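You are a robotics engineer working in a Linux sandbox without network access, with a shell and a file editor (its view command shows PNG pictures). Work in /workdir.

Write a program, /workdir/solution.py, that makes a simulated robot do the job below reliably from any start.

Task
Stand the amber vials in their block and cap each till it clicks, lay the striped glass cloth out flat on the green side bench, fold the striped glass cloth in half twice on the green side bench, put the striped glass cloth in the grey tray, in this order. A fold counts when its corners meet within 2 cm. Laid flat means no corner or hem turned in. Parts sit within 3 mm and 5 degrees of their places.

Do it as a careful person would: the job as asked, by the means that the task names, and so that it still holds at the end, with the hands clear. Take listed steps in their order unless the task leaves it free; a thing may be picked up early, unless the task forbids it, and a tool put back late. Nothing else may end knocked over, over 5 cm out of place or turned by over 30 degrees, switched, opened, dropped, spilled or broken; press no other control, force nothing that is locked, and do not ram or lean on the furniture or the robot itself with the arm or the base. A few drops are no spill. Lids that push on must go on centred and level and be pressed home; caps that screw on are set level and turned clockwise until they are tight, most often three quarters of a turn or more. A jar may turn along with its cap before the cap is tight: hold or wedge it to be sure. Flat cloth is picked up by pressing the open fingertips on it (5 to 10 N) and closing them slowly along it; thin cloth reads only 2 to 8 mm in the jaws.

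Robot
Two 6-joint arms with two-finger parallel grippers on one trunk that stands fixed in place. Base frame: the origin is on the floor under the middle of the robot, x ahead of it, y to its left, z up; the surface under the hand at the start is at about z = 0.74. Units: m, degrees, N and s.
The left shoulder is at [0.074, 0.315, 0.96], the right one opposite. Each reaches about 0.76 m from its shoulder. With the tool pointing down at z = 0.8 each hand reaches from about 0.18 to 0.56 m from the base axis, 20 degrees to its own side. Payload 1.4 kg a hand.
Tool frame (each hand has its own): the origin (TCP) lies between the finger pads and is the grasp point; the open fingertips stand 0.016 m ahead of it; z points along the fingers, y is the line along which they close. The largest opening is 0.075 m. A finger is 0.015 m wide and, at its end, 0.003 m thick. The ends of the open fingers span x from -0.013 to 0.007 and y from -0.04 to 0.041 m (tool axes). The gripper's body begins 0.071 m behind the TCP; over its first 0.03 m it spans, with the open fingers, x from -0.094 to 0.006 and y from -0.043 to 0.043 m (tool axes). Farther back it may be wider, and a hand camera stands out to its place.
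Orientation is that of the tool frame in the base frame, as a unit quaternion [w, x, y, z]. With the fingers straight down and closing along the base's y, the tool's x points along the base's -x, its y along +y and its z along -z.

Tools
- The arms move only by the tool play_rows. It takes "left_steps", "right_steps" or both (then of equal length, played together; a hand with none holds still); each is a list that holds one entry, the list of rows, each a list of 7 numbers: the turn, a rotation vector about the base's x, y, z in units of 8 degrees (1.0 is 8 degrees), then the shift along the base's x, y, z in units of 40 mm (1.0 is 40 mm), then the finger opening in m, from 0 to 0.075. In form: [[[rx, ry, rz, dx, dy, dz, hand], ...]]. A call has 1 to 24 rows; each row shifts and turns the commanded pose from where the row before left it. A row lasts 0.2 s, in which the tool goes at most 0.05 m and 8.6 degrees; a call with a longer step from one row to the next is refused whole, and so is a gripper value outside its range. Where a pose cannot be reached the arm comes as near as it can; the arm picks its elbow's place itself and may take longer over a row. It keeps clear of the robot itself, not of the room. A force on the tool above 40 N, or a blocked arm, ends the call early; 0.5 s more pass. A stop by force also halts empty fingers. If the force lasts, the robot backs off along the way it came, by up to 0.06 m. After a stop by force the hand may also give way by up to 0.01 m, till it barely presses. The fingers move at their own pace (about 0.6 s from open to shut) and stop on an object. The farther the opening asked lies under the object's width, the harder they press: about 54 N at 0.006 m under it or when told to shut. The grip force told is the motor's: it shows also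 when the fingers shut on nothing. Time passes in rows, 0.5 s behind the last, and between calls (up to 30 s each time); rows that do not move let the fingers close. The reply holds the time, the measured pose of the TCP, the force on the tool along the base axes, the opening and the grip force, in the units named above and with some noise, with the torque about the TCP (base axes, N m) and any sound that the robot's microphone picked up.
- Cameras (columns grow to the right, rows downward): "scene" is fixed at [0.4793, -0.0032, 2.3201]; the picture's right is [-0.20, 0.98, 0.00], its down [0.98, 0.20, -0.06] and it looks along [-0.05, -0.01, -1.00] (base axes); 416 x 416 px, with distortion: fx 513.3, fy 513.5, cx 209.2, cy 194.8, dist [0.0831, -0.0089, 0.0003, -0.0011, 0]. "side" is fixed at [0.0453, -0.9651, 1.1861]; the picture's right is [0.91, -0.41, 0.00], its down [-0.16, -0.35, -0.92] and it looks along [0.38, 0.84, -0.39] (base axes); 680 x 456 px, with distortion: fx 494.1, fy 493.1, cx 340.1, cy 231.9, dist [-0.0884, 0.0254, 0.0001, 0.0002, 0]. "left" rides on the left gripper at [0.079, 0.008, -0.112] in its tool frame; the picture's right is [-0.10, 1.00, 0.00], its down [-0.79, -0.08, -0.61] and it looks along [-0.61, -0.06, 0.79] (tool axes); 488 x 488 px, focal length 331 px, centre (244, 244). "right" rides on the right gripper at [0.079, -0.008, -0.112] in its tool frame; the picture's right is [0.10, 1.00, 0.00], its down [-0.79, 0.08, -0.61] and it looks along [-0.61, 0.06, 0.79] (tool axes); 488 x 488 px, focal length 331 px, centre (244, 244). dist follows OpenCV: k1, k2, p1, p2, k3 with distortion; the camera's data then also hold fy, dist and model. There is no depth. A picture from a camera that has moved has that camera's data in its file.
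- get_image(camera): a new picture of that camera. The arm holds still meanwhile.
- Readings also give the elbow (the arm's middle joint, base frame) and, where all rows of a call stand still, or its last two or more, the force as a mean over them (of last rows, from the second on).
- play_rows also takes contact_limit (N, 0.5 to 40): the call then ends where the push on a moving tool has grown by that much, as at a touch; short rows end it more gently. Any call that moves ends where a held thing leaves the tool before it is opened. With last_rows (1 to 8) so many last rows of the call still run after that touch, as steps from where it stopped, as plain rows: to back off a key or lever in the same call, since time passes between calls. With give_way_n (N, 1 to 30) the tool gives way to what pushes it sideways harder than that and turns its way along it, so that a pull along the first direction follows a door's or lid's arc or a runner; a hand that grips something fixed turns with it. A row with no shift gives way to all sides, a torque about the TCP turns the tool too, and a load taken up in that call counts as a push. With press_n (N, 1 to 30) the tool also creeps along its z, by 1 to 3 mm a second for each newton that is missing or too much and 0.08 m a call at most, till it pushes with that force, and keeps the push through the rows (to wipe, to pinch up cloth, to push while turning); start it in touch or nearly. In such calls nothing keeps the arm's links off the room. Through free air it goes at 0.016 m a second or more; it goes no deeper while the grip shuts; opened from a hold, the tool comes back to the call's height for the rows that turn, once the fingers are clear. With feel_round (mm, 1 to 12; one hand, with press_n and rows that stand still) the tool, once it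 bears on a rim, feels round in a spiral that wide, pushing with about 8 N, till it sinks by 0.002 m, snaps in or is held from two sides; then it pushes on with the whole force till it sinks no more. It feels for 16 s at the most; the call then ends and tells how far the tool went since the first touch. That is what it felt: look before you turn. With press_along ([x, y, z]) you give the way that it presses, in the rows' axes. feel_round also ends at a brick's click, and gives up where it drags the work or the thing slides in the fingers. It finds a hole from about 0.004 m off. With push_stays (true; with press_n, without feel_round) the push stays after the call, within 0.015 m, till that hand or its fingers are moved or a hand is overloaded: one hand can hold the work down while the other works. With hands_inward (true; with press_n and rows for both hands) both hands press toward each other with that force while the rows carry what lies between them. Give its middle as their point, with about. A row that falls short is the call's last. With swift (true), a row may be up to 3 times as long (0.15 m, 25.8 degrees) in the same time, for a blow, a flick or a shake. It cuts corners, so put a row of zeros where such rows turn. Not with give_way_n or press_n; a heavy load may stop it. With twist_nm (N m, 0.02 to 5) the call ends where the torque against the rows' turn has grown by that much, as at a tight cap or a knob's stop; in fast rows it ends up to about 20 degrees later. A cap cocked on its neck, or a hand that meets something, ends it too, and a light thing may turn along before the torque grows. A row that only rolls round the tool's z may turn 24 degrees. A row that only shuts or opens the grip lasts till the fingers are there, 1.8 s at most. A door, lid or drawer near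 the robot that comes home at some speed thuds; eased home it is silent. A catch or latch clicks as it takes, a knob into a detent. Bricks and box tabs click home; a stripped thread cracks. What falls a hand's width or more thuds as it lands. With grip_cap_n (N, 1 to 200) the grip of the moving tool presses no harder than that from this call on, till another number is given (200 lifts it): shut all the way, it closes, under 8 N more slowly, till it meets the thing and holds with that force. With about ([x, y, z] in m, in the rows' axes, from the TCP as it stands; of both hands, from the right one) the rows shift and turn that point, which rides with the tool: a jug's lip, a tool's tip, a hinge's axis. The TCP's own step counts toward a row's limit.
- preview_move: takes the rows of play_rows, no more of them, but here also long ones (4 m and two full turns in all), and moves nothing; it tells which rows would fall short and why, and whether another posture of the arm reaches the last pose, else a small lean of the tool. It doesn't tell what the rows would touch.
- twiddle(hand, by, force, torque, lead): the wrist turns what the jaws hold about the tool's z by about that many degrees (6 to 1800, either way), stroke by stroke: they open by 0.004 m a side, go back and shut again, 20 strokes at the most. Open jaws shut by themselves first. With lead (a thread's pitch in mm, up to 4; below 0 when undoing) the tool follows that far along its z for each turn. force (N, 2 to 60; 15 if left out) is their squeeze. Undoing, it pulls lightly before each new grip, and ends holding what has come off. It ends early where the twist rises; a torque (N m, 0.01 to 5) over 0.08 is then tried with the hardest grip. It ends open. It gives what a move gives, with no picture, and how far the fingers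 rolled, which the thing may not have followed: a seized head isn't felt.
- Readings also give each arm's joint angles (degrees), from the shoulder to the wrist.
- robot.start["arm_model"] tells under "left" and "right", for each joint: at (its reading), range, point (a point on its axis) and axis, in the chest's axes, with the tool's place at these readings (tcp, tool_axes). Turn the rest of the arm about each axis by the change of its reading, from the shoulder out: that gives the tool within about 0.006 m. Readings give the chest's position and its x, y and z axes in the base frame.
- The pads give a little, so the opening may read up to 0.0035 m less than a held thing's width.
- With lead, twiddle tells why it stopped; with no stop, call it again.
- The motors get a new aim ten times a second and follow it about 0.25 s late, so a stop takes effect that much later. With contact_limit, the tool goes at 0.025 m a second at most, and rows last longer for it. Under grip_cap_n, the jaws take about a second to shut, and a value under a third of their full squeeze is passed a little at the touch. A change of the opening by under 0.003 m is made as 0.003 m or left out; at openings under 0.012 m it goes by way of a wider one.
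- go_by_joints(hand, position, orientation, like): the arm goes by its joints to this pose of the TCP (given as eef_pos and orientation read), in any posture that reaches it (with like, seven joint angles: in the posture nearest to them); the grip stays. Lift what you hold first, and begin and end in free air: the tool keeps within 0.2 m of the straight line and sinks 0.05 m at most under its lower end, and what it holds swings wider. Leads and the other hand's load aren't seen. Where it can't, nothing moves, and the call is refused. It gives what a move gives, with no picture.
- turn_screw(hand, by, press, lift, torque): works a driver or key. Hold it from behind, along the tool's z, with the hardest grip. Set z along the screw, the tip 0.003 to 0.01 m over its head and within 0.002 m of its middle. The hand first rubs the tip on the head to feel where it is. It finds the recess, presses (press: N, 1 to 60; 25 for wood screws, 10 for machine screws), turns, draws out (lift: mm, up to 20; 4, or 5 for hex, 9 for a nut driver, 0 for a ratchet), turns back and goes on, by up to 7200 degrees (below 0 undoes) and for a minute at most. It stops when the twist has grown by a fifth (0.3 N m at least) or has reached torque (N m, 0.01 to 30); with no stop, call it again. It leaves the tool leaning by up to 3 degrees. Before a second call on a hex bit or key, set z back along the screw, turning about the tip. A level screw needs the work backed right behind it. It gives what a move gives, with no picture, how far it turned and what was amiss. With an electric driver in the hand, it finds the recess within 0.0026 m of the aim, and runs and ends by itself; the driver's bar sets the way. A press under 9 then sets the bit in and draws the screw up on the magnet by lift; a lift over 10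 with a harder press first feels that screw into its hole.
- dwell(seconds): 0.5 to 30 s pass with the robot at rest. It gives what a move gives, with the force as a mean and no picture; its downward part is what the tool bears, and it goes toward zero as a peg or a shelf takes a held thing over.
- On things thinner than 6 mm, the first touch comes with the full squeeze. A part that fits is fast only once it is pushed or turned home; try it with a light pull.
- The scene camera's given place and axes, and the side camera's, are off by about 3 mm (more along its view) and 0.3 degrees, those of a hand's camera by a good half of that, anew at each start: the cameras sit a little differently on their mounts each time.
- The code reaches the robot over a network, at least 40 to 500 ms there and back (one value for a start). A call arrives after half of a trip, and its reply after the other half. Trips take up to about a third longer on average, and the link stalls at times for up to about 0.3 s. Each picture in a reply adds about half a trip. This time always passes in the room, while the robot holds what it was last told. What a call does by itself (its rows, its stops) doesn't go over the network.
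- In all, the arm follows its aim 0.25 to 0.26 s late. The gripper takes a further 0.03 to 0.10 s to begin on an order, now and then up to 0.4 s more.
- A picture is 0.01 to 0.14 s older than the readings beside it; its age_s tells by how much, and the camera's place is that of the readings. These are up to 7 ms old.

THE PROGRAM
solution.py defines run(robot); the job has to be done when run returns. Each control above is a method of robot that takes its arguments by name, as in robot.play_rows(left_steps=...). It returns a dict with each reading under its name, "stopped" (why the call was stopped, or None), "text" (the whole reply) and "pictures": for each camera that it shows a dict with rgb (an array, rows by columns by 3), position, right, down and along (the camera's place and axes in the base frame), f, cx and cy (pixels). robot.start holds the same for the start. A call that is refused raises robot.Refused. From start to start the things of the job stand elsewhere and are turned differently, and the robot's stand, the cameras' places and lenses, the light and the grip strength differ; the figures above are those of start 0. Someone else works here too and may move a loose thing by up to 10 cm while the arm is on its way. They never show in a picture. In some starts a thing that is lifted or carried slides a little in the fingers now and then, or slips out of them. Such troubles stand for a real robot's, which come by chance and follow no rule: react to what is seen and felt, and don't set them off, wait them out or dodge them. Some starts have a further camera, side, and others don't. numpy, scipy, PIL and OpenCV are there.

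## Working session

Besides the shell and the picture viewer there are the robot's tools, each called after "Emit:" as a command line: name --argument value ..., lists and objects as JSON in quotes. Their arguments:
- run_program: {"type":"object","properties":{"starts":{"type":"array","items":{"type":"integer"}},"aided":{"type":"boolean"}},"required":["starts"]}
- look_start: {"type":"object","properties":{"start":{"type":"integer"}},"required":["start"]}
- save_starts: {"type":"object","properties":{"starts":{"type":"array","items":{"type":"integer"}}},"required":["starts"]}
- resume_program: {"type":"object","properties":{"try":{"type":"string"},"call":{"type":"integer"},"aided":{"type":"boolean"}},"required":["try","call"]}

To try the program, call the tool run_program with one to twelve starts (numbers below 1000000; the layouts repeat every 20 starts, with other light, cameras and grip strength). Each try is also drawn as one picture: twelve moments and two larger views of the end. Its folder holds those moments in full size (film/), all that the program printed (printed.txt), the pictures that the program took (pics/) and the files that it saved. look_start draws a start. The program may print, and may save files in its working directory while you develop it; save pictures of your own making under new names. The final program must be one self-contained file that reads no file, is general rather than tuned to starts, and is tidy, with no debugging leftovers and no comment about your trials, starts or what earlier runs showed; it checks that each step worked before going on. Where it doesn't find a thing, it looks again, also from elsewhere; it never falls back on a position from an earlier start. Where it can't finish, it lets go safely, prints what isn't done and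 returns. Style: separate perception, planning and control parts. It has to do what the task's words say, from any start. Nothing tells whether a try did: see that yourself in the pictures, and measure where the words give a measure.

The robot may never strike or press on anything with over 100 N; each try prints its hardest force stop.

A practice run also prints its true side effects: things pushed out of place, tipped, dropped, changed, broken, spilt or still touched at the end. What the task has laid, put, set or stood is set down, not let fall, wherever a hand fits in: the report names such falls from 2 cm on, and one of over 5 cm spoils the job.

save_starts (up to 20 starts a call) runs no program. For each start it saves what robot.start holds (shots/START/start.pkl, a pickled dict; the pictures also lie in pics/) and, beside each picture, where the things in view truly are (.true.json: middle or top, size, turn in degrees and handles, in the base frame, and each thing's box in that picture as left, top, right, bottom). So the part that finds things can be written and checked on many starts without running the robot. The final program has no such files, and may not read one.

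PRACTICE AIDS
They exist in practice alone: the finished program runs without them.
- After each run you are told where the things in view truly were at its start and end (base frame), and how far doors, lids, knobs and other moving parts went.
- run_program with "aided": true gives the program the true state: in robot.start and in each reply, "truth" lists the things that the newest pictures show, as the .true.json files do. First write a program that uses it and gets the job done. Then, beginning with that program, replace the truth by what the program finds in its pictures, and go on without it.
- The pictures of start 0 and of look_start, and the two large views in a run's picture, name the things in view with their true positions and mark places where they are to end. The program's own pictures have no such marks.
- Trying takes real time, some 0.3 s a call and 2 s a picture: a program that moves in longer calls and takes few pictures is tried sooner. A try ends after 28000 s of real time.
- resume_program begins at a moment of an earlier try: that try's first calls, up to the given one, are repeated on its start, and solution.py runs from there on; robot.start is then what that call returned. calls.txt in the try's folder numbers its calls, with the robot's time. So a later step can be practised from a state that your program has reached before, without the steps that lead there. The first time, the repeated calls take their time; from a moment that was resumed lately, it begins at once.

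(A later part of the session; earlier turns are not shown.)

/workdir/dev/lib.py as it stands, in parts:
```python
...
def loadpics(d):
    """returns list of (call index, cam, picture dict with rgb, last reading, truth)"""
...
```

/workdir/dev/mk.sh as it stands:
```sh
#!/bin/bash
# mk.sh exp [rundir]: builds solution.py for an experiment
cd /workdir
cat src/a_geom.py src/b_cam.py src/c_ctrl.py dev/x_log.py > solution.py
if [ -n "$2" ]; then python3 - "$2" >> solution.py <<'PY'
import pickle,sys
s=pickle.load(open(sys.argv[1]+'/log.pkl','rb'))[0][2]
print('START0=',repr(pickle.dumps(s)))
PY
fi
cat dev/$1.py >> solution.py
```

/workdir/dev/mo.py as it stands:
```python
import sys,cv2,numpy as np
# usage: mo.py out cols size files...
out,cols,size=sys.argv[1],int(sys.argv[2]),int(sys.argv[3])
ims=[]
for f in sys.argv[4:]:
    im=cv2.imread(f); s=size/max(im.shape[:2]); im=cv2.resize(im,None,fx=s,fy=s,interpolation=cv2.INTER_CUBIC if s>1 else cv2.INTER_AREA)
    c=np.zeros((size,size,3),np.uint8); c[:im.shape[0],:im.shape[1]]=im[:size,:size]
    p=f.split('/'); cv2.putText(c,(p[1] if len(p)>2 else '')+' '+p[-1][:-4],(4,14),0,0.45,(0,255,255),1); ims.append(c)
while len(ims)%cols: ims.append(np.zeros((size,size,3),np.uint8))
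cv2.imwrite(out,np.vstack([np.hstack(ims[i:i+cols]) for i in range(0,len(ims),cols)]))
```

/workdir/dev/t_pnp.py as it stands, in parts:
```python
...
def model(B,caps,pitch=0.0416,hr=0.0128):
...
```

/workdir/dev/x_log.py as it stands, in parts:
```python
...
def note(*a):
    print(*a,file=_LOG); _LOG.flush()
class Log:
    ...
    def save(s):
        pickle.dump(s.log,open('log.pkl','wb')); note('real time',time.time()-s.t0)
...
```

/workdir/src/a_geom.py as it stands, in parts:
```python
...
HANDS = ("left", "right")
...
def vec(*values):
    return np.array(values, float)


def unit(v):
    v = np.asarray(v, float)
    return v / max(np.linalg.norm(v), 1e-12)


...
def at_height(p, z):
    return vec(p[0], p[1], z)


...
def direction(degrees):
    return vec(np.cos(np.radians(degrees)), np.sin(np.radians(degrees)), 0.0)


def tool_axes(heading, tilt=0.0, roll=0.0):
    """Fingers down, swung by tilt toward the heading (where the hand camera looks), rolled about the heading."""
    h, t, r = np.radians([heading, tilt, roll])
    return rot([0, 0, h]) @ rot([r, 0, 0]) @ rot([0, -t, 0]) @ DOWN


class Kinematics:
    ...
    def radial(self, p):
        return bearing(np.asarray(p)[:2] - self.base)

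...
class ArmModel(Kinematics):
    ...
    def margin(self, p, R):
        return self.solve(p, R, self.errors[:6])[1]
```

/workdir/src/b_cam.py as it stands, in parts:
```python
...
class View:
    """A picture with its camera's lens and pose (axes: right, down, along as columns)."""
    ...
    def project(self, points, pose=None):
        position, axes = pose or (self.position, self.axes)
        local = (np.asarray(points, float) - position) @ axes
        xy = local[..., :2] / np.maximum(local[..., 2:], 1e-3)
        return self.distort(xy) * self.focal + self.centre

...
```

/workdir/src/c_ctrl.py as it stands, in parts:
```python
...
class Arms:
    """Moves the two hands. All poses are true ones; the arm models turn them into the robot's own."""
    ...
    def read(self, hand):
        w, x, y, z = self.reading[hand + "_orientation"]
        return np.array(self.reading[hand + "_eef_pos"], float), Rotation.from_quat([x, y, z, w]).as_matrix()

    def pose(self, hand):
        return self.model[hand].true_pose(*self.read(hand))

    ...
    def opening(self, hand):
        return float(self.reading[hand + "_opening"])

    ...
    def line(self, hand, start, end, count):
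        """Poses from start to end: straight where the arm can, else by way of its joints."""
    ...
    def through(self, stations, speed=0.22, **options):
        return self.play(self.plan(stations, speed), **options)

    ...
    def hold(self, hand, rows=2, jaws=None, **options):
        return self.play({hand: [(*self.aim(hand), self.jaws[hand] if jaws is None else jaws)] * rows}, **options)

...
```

View /workdir/dev/v.png

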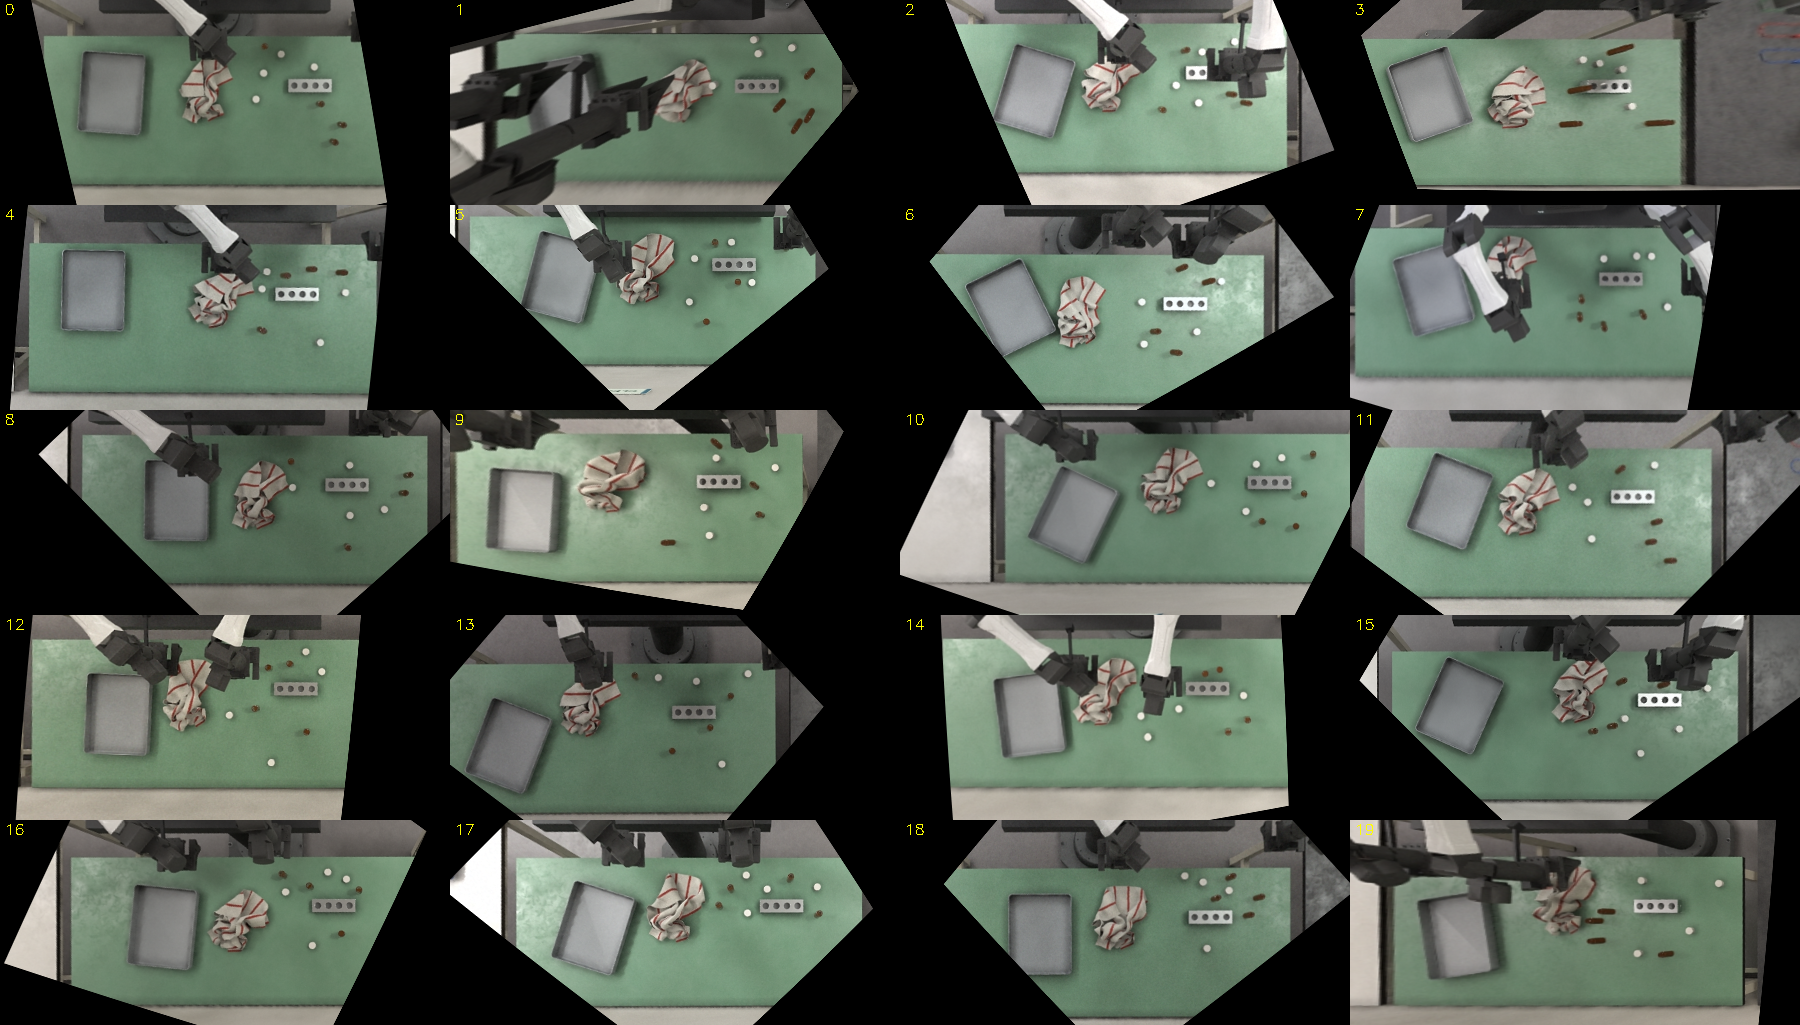

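```bash
cd /workdir && cat > dev/e5.py <<'EOF'

def run(robot):
    R=Log(robot)
    try: go(R)
    finally: R.save()
def gaze(m,target,heading,tilt,dist,row=110):
    for t in np.arange(tilt,60,3):
        Rm=tool_axes(heading,t); los=Rm@m.seat[1]@unit([0,(row-244)/331,1])
        p=target-dist*los-Rm@m.seat[0]
        if m.margin(p,Rm)>3: return p,Rm
def go(R):
    A=Arms(R); T={}
    for t in R.truth: T[t['name']]=t
    def shoot(st):
        st={h:s for h,s in st.items() if s is not None}
        A.through([st],speed=0.24)
        for h in st: R.get_image(camera=h)
    def wide(h,b,hd,r=0.22,t=5,z=1.0):
        p=at_height(A.model[h].base,z)+r*direction(b); return p,tool_axes(hd,t)
    shoot({'left':wide('left',45,45),'right':wide('right',-45,-45)}); R.get_image(camera='scene')
    for t in R.truth: T[t['name']]=t
    shoot({'left':wide('left',0,0),'right':wide('right',0,0)})
    shoot({'left':wide('left',-25,-35),'right':wide('right',25,35)})
    for t in R.truth: T[t['name']]=t
    B=np.array(T['long vial block']['centre']); Y=np.array(T['grey tray'].get('top',T['grey tray'].get('centre')))
    L,Q=A.model['left'],A.model['right']
    for (a,t,d),(a2,t2,d2) in zip([(0,-8,0.26),(50,5,0.24),(0,30,0.27),(-50,5,0.24),(0,0,0.2)],[(0,-8,0.33),(-45,5,0.33),(0,30,0.38),(45,5,0.33),(0,0,0.26)]):
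        shoot({'left':gaze(L,B,L.radial(B)+a,t,d),'right':gaze(Q,Y,Q.radial(Y)+a2,t2,d2,130)})
        note([A.pose(h)[0] for h in HANDS])
    C=np.array(T['striped glass cloth']['centre'])
    shoot({'left':gaze(L,C,L.radial(C),0,0.33),'right':wide('right',-45,-45)})
    shoot({'right':gaze(Q,C,Q.radial(C),0,0.33),'left':wide('left',45,45)})
EOF
dev/mk.sh e5
```

```text
(no output)
```

Emit:
run_program --starts '[1,2,5,6,8,9,10,13]' --aided true

```text
start 1: the program ran to its end; ended at 25 s after 31 calls; force stops 0; side effects: none; picture: runs/009_start1/film.png
truly, at the start (base frame, m): amber vial middle [0.39, 0.589, 0.766], turned -47.0 degrees; amber vial middle [0.596, 0.54, 0.766], turned -127.0 degrees; amber vial middle [0.554, 0.588, 0.766], turned 1.0 degrees; amber vial middle [0.515, 0.471, 0.766], turned -142.0 degrees; white snap cap middle [0.446, 0.196, 0.746], turned 1.0 degrees; white snap cap middle [0.294, 0.512, 0.746], turned -32.0 degrees; white snap cap middle [0.317, 0.378, 0.746], turned 79.0 degrees; white snap cap middle [0.262, 0.36, 0.746], turned 68.0 degrees; striped glass cloth middle [0.484, 0.062, 0.76], its own corners [[0.588, 0.021, 0.741], [0.509, -0.054, 0.762], [0.453, 0.102, 0.785], [0.49, 0.187, 0.741]], 23% lying open; green side bench top [0.542, 0.01, 0.74], turned -90.0 degrees; grey tray top [0.496, -0.39, 0.744], turned -80.0 degrees; long vial block middle [0.442, 0.38, 0.751], turned -90.0 degrees
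truly, at the end (base frame, m): amber vial middle [0.39, 0.589, 0.766], turned -47.0 degrees; amber vial middle [0.596, 0.54, 0.766], turned -127.0 degrees; amber vial middle [0.554, 0.588, 0.766], turned 1.0 degrees; amber vial middle [0.515, 0.471, 0.766], turned -142.0 degrees; white snap cap middle [0.446, 0.196, 0.746], turned 1.0 degrees; white snap cap middle [0.294, 0.512, 0.746], turned -32.0 degrees; white snap cap middle [0.317, 0.378, 0.746], turned 79.0 degrees; white snap cap middle [0.262, 0.36, 0.746], turned 68.0 degrees; striped glass cloth middle [0.484, 0.062, 0.76], its own corners [[0.588, 0.021, 0.741], [0.509, -0.054, 0.762], [0.453, 0.102, 0.785], [0.49, 0.187, 0.741]], 23% lying open; green side bench top [0.542, 0.01, 0.74], turned -90.0 degrees; grey tray top [0.496, -0.39, 0.744], turned -80.0 degrees; long vial block middle [0.442, 0.38, 0.751], turned -90.0 degrees

start 2: the program ran to its end; ended at 25 s after 31 calls; force stops 0; side effects: none; picture: runs/009_start2/film.png
truly, at the start (base frame, m): amber vial middle [0.512, 0.531, 0.766], turned -118.0 degrees; amber vial middle [0.303, 0.291, 0.766], turned -128.0 degrees; amber vial middle [0.478, 0.473, 0.766], turned 55.0 degrees; amber vial middle [0.538, 0.198, 0.766], turned 138.0 degrees; white snap cap middle [0.268, 0.493, 0.746], turned -164.0 degrees; white snap cap middle [0.308, 0.362, 0.746], turned 178.0 degrees; white snap cap middle [0.442, 0.258, 0.746], turned 18.0 degrees; white snap cap middle [0.512, 0.348, 0.746], turned 155.0 degrees; striped glass cloth middle [0.437, -0.021, 0.76], its own corners [[0.548, -0.038, 0.741], [0.484, -0.122, 0.741], [0.432, -0.01, 0.783], [0.366, 0.124, 0.741]], 26% lying open; green side bench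 top [0.492, 0.01, 0.74], turned -90.0 degrees; grey tray top [0.461, -0.309, 0.744], turned -107.0 degrees; long vial block middle [0.392, 0.38, 0.751], turned -90.0 degrees; grey tray middle [0.461, -0.309, 0.755], turned -107.0 degrees
truly, at the end (base frame, m): amber vial middle [0.512, 0.531, 0.766], turned -118.0 degrees; amber vial middle [0.303, 0.291, 0.766], turned -128.0 degrees; amber vial middle [0.478, 0.473, 0.766], turned 55.0 degrees; amber vial middle [0.538, 0.198, 0.766], turned 138.0 degrees; white snap cap middle [0.268, 0.493, 0.746], turned -164.0 degrees; white snap cap middle [0.308, 0.362, 0.746], turned 178.0 degrees; white snap cap middle [0.442, 0.258, 0.746], turned 18.0 degrees; white snap cap middle [0.512, 0.348, 0.746], turned 155.0 degrees; striped glass cloth middle [0.437, -0.021, 0.76], its own corners [[0.548, -0.038, 0.741], [0.484, -0.122, 0.741], [0.432, -0.01, 0.783], [0.366, 0.124, 0.741]], 26% lying open; green side bench top [0.492, 0.01, 0.74], turned -90.0 degrees; grey tray top [0.461, -0.309, 0.744], turned -107.0 degrees; long vial block middle [0.392, 0.38, 0.751], turned -90.0 degrees; grey tray middle [0.461, -0.309, 0.755], turned -107.0 degrees

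start 5: the program ran to its end; ended at 35 s after 31 calls; force stops 0; side effects: none; picture: runs/009_start5/film.png
truly, at the start (base frame, m): amber vial middle [0.258, 0.205, 0.766], turned -9.0 degrees; amber vial middle [0.273, 0.491, 0.766], turned -31.0 degrees; amber vial middle [0.413, 0.296, 0.766], turned -133.0 degrees; amber vial middle [0.57, 0.171, 0.766], turned 60.0 degrees; white snap cap middle [0.489, 0.101, 0.746], turned 49.0 degrees; white snap cap middle [0.411, 0.352, 0.746], turned 86.0 degrees; white snap cap middle [0.316, 0.122, 0.746], turned 114.0 degrees; white snap cap middle [0.25, 0.27, 0.746], turned -152.0 degrees; striped glass cloth middle [0.382, -0.09, 0.762], its own corners [[0.491, -0.076, 0.741], [0.468, -0.182, 0.741], [0.373, -0.079, 0.777], [0.285, 0.022, 0.741]], 28% lying open; green side bench top [0.442, -0.09, 0.74], turned -90.0 degrees; grey tray top [0.391, -0.409, 0.744], turned -105.0 degrees; long vial block middle [0.342, 0.28, 0.751], turned -90.0 degrees; grey tray middle [0.391, -0.409, 0.755], turned -105.0 degrees
truly, at the end (base frame, m): amber vial middle [0.258, 0.205, 0.766], turned -9.0 degrees; amber vial middle [0.273, 0.491, 0.766], turned -31.0 degrees; amber vial middle [0.413, 0.296, 0.766], turned -133.0 degrees; amber vial middle [0.57, 0.171, 0.766], turned 60.0 degrees; white snap cap middle [0.489, 0.101, 0.746], turned 49.0 degrees; white snap cap middle [0.411, 0.352, 0.746], turned 86.0 degrees; white snap cap middle [0.316, 0.122, 0.746], turned 114.0 degrees; white snap cap middle [0.25, 0.27, 0.746], turned -152.0 degrees; striped glass cloth middle [0.382, -0.09, 0.762], its own corners [[0.491, -0.076, 0.741], [0.468, -0.182, 0.741], [0.373, -0.079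, 0.777], [0.285, 0.022, 0.741]], 28% lying open; green side bench top [0.442, -0.09, 0.74], turned -90.0 degrees; grey tray top [0.391, -0.409, 0.744], turned -105.0 degrees; long vial block middle [0.342, 0.28, 0.751], turned -90.0 degrees; grey tray middle [0.391, -0.409, 0.755], turned -105.0 degrees

start 6: the program ran to its end; ended at 25 s after 31 calls; force stops 0; side effects: none; picture: runs/009_start6/film.png
truly, at the start (base frame, m): amber vial middle [0.404, 0.37, 0.766], turned 63.0 degrees; amber vial middle [0.602, 0.161, 0.766], turned -163.0 degrees; amber vial middle [0.351, 0.264, 0.766], turned -37.0 degrees; amber vial middle [0.685, 0.243, 0.766], turned 32.0 degrees; white snap cap middle [0.484, 0.112, 0.746], turned 130.0 degrees; white snap cap middle [0.652, 0.122, 0.746], turned -30.0 degrees; white snap cap middle [0.602, 0.332, 0.746], turned 6.0 degrees; white snap cap middle [0.401, 0.43, 0.746], turned -67.0 degrees; striped glass cloth middle [0.552, -0.146, 0.759], its own corners [[0.655, -0.107, 0.741], [0.653, -0.216, 0.741], [0.506, -0.116, 0.757], [0.436, -0.028, 0.742]], 26% lying open; green side bench top [0.592, -0.09, 0.74], turned -90.0 degrees; grey tray top [0.511, -0.412, 0.744], turned -64.0 degrees; long vial block middle [0.492, 0.28, 0.751], turned -90.0 degrees
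truly, at the end (base frame, m): amber vial middle [0.404, 0.37, 0.766], turned 63.0 degrees; amber vial middle [0.602, 0.161, 0.766], turned -163.0 degrees; amber vial middle [0.351, 0.264, 0.766], turned -37.0 degrees; amber vial middle [0.685, 0.243, 0.766], turned 32.0 degrees; white snap cap middle [0.484, 0.112, 0.746], turned 130.0 degrees; white snap cap middle [0.652, 0.122, 0.746], turned -30.0 degrees; white snap cap middle [0.602, 0.332, 0.746], turned 6.0 degrees; white snap cap middle [0.401, 0.43, 0.746], turned -67.0 degrees; striped glass cloth middle [0.552, -0.146, 0.759], its own corners [[0.655, -0.107, 0.741], [0.653, -0.216, 0.741], [0.506, -0.116, 0.757], [0.436, -0.028, 0.742]], 26% lying open; green side bench top [0.592, -0.09, 0.74], turned -90.0 degrees; grey tray top [0.511, -0.412, 0.744], turned -64.0 degrees; grey tray middle [0.511, -0.412, 0.755], turned -64.0 degrees; long vial block middle [0.492, 0.28, 0.751], turned -90.0 degrees

start 8: the program ran to its end; ended at 26 s after 31 calls; force stops 0; side effects: none; picture: runs/009_start8/film.png
truly, at the start (base frame, m): amber vial middle [0.352, 0.773, 0.766], turned 168.0 degrees; amber vial middle [0.424, 0.754, 0.766], turned 126.0 degrees; amber vial middle [0.639, 0.532, 0.766], turned -143.0 degrees; amber vial middle [0.301, 0.307, 0.766], turned -81.0 degrees; white snap cap middle [0.403, 0.313, 0.746], turned -37.0 degrees; white snap cap middle [0.514, 0.544, 0.746], turned 130.0 degrees; white snap cap middle [0.313, 0.543, 0.746], turned 125.0 degrees; white snap cap middle [0.49, 0.682, 0.746], turned 89.0 degrees; striped glass cloth middle [0.458, 0.165, 0.761], its own corners [[0.574, 0.171, 0.741], [0.547, 0.069, 0.747], [0.44, 0.181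, 0.794], [0.399, 0.3, 0.741]], 26% lying open; grey tray top [0.455, -0.147, 0.744], turned -90.0 degrees; grey tray middle [0.455, -0.147, 0.755], turned -90.0 degrees; long vial block middle [0.392, 0.53, 0.751], turned -90.0 degrees
truly, at the end (base frame, m): amber vial middle [0.352, 0.773, 0.766], turned 168.0 degrees; amber vial middle [0.424, 0.754, 0.766], turned 126.0 degrees; amber vial middle [0.639, 0.532, 0.766], turned -143.0 degrees; amber vial middle [0.301, 0.307, 0.766], turned -81.0 degrees; white snap cap middle [0.403, 0.313, 0.746], turned -37.0 degrees; white snap cap middle [0.514, 0.544, 0.746], turned 130.0 degrees; white snap cap middle [0.313, 0.543, 0.746], turned 125.0 degrees; white snap cap middle [0.49, 0.682, 0.746], turned 89.0 degrees; striped glass cloth middle [0.458, 0.165, 0.761], its own corners [[0.574, 0.171, 0.741], [0.547, 0.069, 0.747], [0.44, 0.181, 0.794], [0.399, 0.3, 0.741]], 26% lying open; grey tray top [0.455, -0.147, 0.744], turned -90.0 degrees; grey tray middle [0.455, -0.147, 0.755], turned -90.0 degrees; long vial block middle [0.392, 0.53, 0.751], turned -90.0 degrees

start 9: the program ran to its end; ended at 28 s after 31 calls; force stops 0; side effects: none; picture: runs/009_start9/film.png
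truly, at the start (base frame, m): amber vial middle [0.523, 0.394, 0.766], turned 145.0 degrees; amber vial middle [0.408, 0.372, 0.766], turned 6.0 degrees; amber vial middle [0.633, 0.032, 0.766], turned 15.0 degrees; amber vial middle [0.244, 0.224, 0.766], turned 166.0 degrees; white snap cap middle [0.333, 0.451, 0.746], turned 93.0 degrees; white snap cap middle [0.492, 0.165, 0.746], turned 51.0 degrees; white snap cap middle [0.295, 0.215, 0.746], turned -14.0 degrees; white snap cap middle [0.605, 0.186, 0.746], turned -94.0 degrees; striped glass cloth middle [0.403, -0.215, 0.763], its own corners [[0.511, -0.236, 0.741], [0.452, -0.331, 0.741], [0.393, -0.2, 0.781], [0.354, -0.07, 0.741]], 25% lying open; green side bench top [0.492, -0.14, 0.74], turned -90.0 degrees; grey tray top [0.505, -0.545, 0.744], turned -94.0 degrees; long vial block middle [0.392, 0.23, 0.751], turned -90.0 degrees
truly, at the end (base frame, m): amber vial middle [0.523, 0.394, 0.766], turned 145.0 degrees; amber vial middle [0.408, 0.372, 0.766], turned 6.0 degrees; amber vial middle [0.633, 0.032, 0.766], turned 15.0 degrees; amber vial middle [0.244, 0.224, 0.766], turned 166.0 degrees; white snap cap middle [0.333, 0.451, 0.746], turned 93.0 degrees; white snap cap middle [0.492, 0.165, 0.746], turned 51.0 degrees; white snap cap middle [0.295, 0.215, 0.746], turned -14.0 degrees; white snap cap middle [0.605, 0.186, 0.746], turned -94.0 degrees; striped glass cloth middle [0.403, -0.215, 0.763], its own corners [[0.511, -0.236, 0.741], [0.452, -0.331, 0.741], [0.393, -0.2, 0.781], [0.354, -0.07, 0.741]], 25% lying open; green side bench top [0.492, -0.14, 0.74], turned -90.0 degrees; grey tray top [0.505, -0.545, 0.744], turned -94.0 degrees; long vial block middle [0.392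, 0.23, 0.751], turned -90.0 degrees; grey tray middle [0.505, -0.545, 0.755], turned -94.0 degrees

start 10: the program ran to its end; ended at 44 s after 31 calls; force stops 0; side effects: none; picture: runs/009_start10/film.png
truly, at the start (base frame, m): amber vial middle [0.547, 0.601, 0.766], turned 95.0 degrees; amber vial middle [0.438, 0.768, 0.766], turned -45.0 degrees; amber vial middle [0.282, 0.803, 0.766], turned 100.0 degrees; amber vial middle [0.566, 0.736, 0.766], turned -168.0 degrees; white snap cap middle [0.317, 0.576, 0.746], turned -165.0 degrees; white snap cap middle [0.291, 0.678, 0.746], turned -72.0 degrees; white snap cap middle [0.506, 0.534, 0.746], turned -97.0 degrees; white snap cap middle [0.394, 0.395, 0.746], turned -45.0 degrees; striped glass cloth middle [0.405, 0.214, 0.762], its own corners [[0.516, 0.213, 0.741], [0.479, 0.123, 0.741], [0.381, 0.224, 0.754], [0.354, 0.362, 0.743]], 25% lying open; green side bench top [0.492, 0.26, 0.74], turned -90.0 degrees; grey tray top [0.52, -0.15, 0.744], turned -116.0 degrees; long vial block middle [0.392, 0.63, 0.751], turned -90.0 degrees; grey tray middle [0.52, -0.15, 0.755], turned -116.0 degrees
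truly, at the end (base frame, m): amber vial middle [0.547, 0.601, 0.766], turned 95.0 degrees; amber vial middle [0.438, 0.768, 0.766], turned -45.0 degrees; amber vial middle [0.282, 0.803, 0.766], turned 100.0 degrees; amber vial middle [0.566, 0.736, 0.766], turned -168.0 degrees; white snap cap middle [0.317, 0.576, 0.746], turned -165.0 degrees; white snap cap middle [0.291, 0.678, 0.746], turned -72.0 degrees; white snap cap middle [0.506, 0.534, 0.746], turned -97.0 degrees; white snap cap middle [0.394, 0.395, 0.746], turned -45.0 degrees; striped glass cloth middle [0.405, 0.214, 0.762], its own corners [[0.516, 0.213, 0.741], [0.479, 0.123, 0.741], [0.381, 0.224, 0.754], [0.354, 0.362, 0.743]], 25% lying open; green side bench top [0.492, 0.26, 0.74], turned -90.0 degrees; grey tray top [0.52, -0.15, 0.744], turned -116.0 degrees; long vial block middle [0.392, 0.63, 0.751], turned -90.0 degrees; grey tray middle [0.52, -0.15, 0.755], turned -116.0 degrees

start 13: the program ran to its end; ended at 28 s after 31 calls; force stops 0; side effects: none; picture: runs/009_start13/film.png
truly, at the start (base frame, m): amber vial middle [0.349, -0.102, 0.766], turned 133.0 degrees; amber vial middle [0.43, 0.275, 0.766], turned -140.0 degrees; amber vial middle [0.646, 0.044, 0.766], turned 18.0 degrees; amber vial middle [0.555, 0.194, 0.766], turned 116.0 degrees; white snap cap middle [0.699, 0.242, 0.746], turned 57.0 degrees; white snap cap middle [0.351, -0.012, 0.746], turned 128.0 degrees; white snap cap middle [0.337, 0.348, 0.746], turned -16.0 degrees; white snap cap middle [0.367, 0.141, 0.746], turned -171.0 degrees; striped glass cloth middle [0.476, -0.306, 0.76], its own corners [[0.587, -0.305, 0.741], [0.534, -0.406, 0.741], [0.44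, -0.28, 0.787], [0.419, -0.162, 0.746]], 25% lying open; green side bench top [0.592, -0.24, 0.74], turned -90.0 degrees; grey tray top [0.621, -0.606, 0.744], turned -111.0 degrees; long vial block middle [0.492, 0.13, 0.751], turned -90.0 degrees
truly, at the end (base frame, m): amber vial middle [0.349, -0.102, 0.766], turned 133.0 degrees; amber vial middle [0.43, 0.275, 0.766], turned -140.0 degrees; amber vial middle [0.646, 0.044, 0.766], turned 18.0 degrees; amber vial middle [0.555, 0.194, 0.766], turned 116.0 degrees; white snap cap middle [0.699, 0.242, 0.746], turned 57.0 degrees; white snap cap middle [0.351, -0.012, 0.746], turned 128.0 degrees; white snap cap middle [0.337, 0.348, 0.746], turned -16.0 degrees; white snap cap middle [0.367, 0.141, 0.746], turned -171.0 degrees; striped glass cloth middle [0.476, -0.306, 0.76], its own corners [[0.587, -0.305, 0.741], [0.534, -0.406, 0.741], [0.44, -0.28, 0.787], [0.419, -0.162, 0.746]], 25% lying open; green side bench top [0.592, -0.24, 0.74], turned -90.0 degrees; grey tray top [0.621, -0.606, 0.744], turned -111.0 degrees; grey tray middle [0.621, -0.606, 0.755], turned -111.0 degrees
```

```bash
cd /workdir; python3 dev/mo.py dev/v.png 6 310 $(ls runs/009_start9/pics/*_left.png | tail -10) $(ls runs/009_start9/pics/*_scene.png) $(ls runs/009_start9/pics/*_right.png | tail -10)
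```

```text
(no output)
```

View /workdir/dev/v.png

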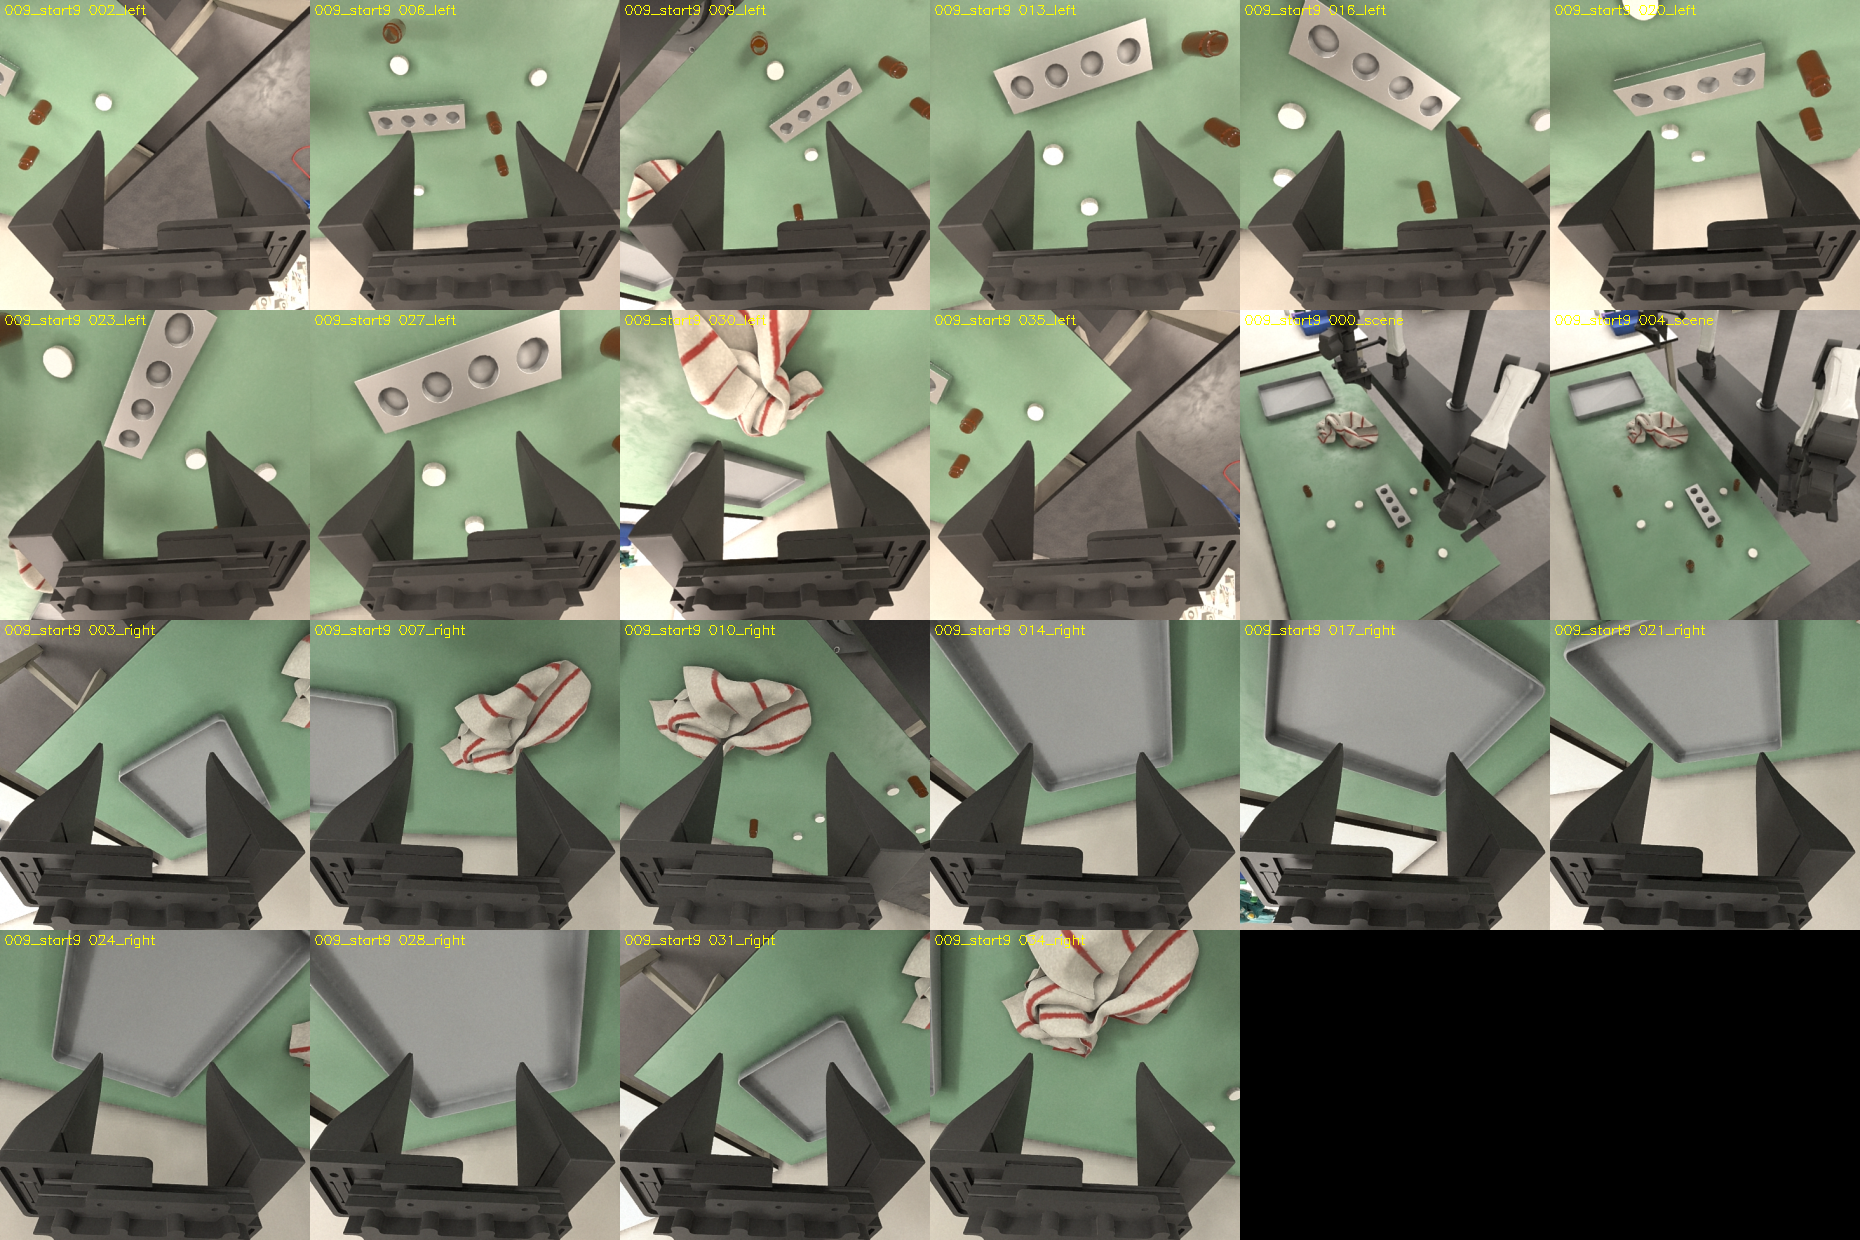

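```bash
cd /workdir && cat > dev/e6.py <<'EOF'

def run(robot):
    R=Log(robot)
    try: go(R)
    finally: R.save()
def go(R):
    A=Arms(R)
    P=vec(0.36,0.12,0.92)
    Rr=tool_axes(90,62); m=A.model['right']
    los=unit([0,1,0]); pr=P+vec(0,0,0.05)-0.36*los-Rr@m.seat[0]; note(pr,m.margin(pr,Rr))
    Rr=tool_axes(90,74); pr=P+vec(0,0,0.05)-0.36*los-Rr@m.seat[0]; note(pr,m.margin(pr,Rr))
    A.through([{'right':(pr,Rr)}])
    for hd,j in ((0,0.075),(-90,0.075),(-90,0.025),(75,0.025),(0,0.0)):
        A.through([{'left':(P,tool_axes(hd,0),j)}]); A.hold('left',3); R.get_image(camera='right'); R.get_image(camera='left')
        note(A.pose('left'),A.opening('left'))
EOF
dev/mk.sh e6
```

```text
(no output)
```

Emit:
run_program --starts '[9]' --aided true

```text
start 9: the program ran to its end; ended at 27 s after 21 calls; force stops 0; side effects: none; picture: runs/010_start9/film.png
truly, at the start (base frame, m): amber vial middle [0.523, 0.394, 0.766], turned 145.0 degrees; amber vial middle [0.408, 0.372, 0.766], turned 6.0 degrees; amber vial middle [0.633, 0.032, 0.766], turned 15.0 degrees; amber vial middle [0.244, 0.224, 0.766], turned 166.0 degrees; white snap cap middle [0.333, 0.451, 0.746], turned 93.0 degrees; white snap cap middle [0.492, 0.165, 0.746], turned 51.0 degrees; white snap cap middle [0.295, 0.215, 0.746], turned -14.0 degrees; white snap cap middle [0.605, 0.186, 0.746], turned -94.0 degrees; striped glass cloth middle [0.403, -0.215, 0.763], its own corners [[0.511, -0.236, 0.741], [0.452, -0.331, 0.741], [0.393, -0.2, 0.781], [0.354, -0.07, 0.741]], 25% lying open; green side bench top [0.492, -0.14, 0.74], turned -90.0 degrees; grey tray top [0.505, -0.545, 0.744], turned -94.0 degrees; long vial block middle [0.392, 0.23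, 0.751], turned -90.0 degrees
truly, at the end (base frame, m): amber vial middle [0.523, 0.394, 0.766], turned 145.0 degrees; amber vial middle [0.408, 0.372, 0.766], turned 6.0 degrees; amber vial middle [0.633, 0.032, 0.766], turned 15.0 degrees; amber vial middle [0.244, 0.224, 0.766], turned 166.0 degrees; white snap cap middle [0.333, 0.451, 0.746], turned 93.0 degrees; white snap cap middle [0.492, 0.165, 0.746], turned 51.0 degrees; white snap cap middle [0.295, 0.215, 0.746], turned -14.0 degrees; white snap cap middle [0.605, 0.186, 0.746], turned -94.0 degrees; striped glass cloth middle [0.403, -0.215, 0.763], its own corners [[0.511, -0.236, 0.741], [0.452, -0.331, 0.741], [0.393, -0.2, 0.781], [0.354, -0.07, 0.741]], 25% lying open; green side bench top [0.492, -0.14, 0.74], turned -90.0 degrees; grey tray top [0.505, -0.545, 0.744], turned -94.0 degrees; long vial block middle [0.392, 0.23, 0.751], turned -90.0 degrees
```

```bash
cd /workdir && d=$(ls -d runs/010*); python3 dev/mo.py dev/v.png 3 600 $(ls $d/pics/*_right.png | tail -5) $(ls $d/pics/*_left.png | tail -1)
```

```text
(no output)
```

View /workdir/dev/v.png

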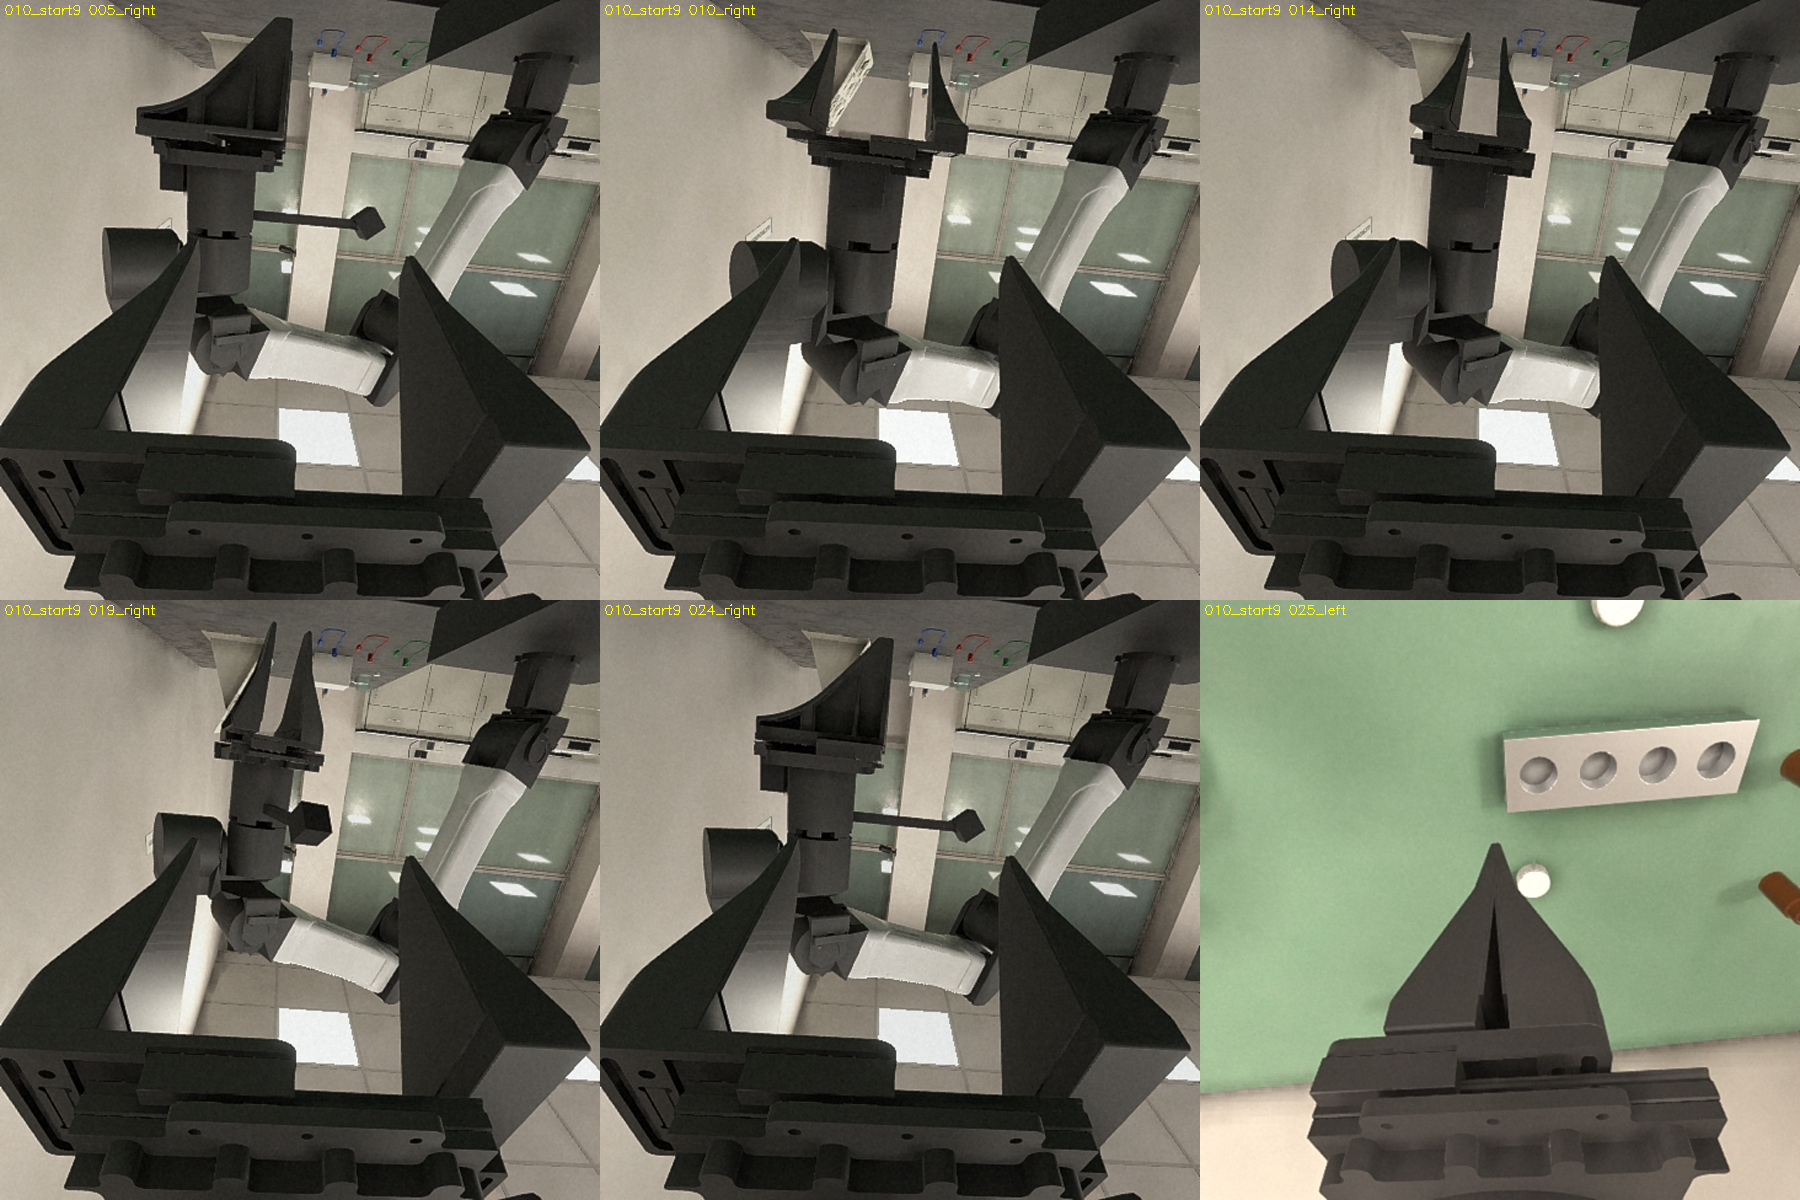

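```bash
cd /workdir && cat > dev/t_g.py <<'EOF'
exec(open('dev/lib.py').read()); exec(open('src/a_geom.py').read()); exec(open('src/b_cam.py').read())
L,pics=loadpics('runs/010_start9')
rp=[p for p in pics if p[1]=='right'][1:]
ims=[]
for k,ax,off in ((4,0,0.0),(2,1,0.0),(3,1,0.0)):
    i,c,p,last,_=rp[k]; v=View(p); q=last['left_orientation']; R=Rotation.from_quat([q[1],q[2],q[3],q[0]]).as_matrix(); P=np.array(last['left_eef_pos'])
    a=np.arange(-0.14,0.14,0.0005); z=np.arange(-0.22,0.06,0.0005)
    A_,Z=np.meshgrid(a,z); G=np.zeros(A_.shape+(3,)); G[...,ax]=A_; G[...,2]=Z
    u=v.project(P+G@R.T).astype(np.float32); im=cv2.remap(v.rgb[:,:,::-1],u[...,0],u[...,1],cv2.INTER_CUBIC)
    im=(255*(im/255.)**0.6).astype(np.uint8)
    for j in range(0,560,40): cv2.line(im,(j,0),(j,560),(0,200,200) if j!=280 else (0,0,255),1); cv2.line(im,(0,j),(560,j),(0,200,200) if j!=440 else (0,0,255),1)
    ims.append(im)
cv2.imwrite('dev/v.png',np.hstack(ims))
EOF
python3 dev/t_g.py
```

```text
(no output)
```

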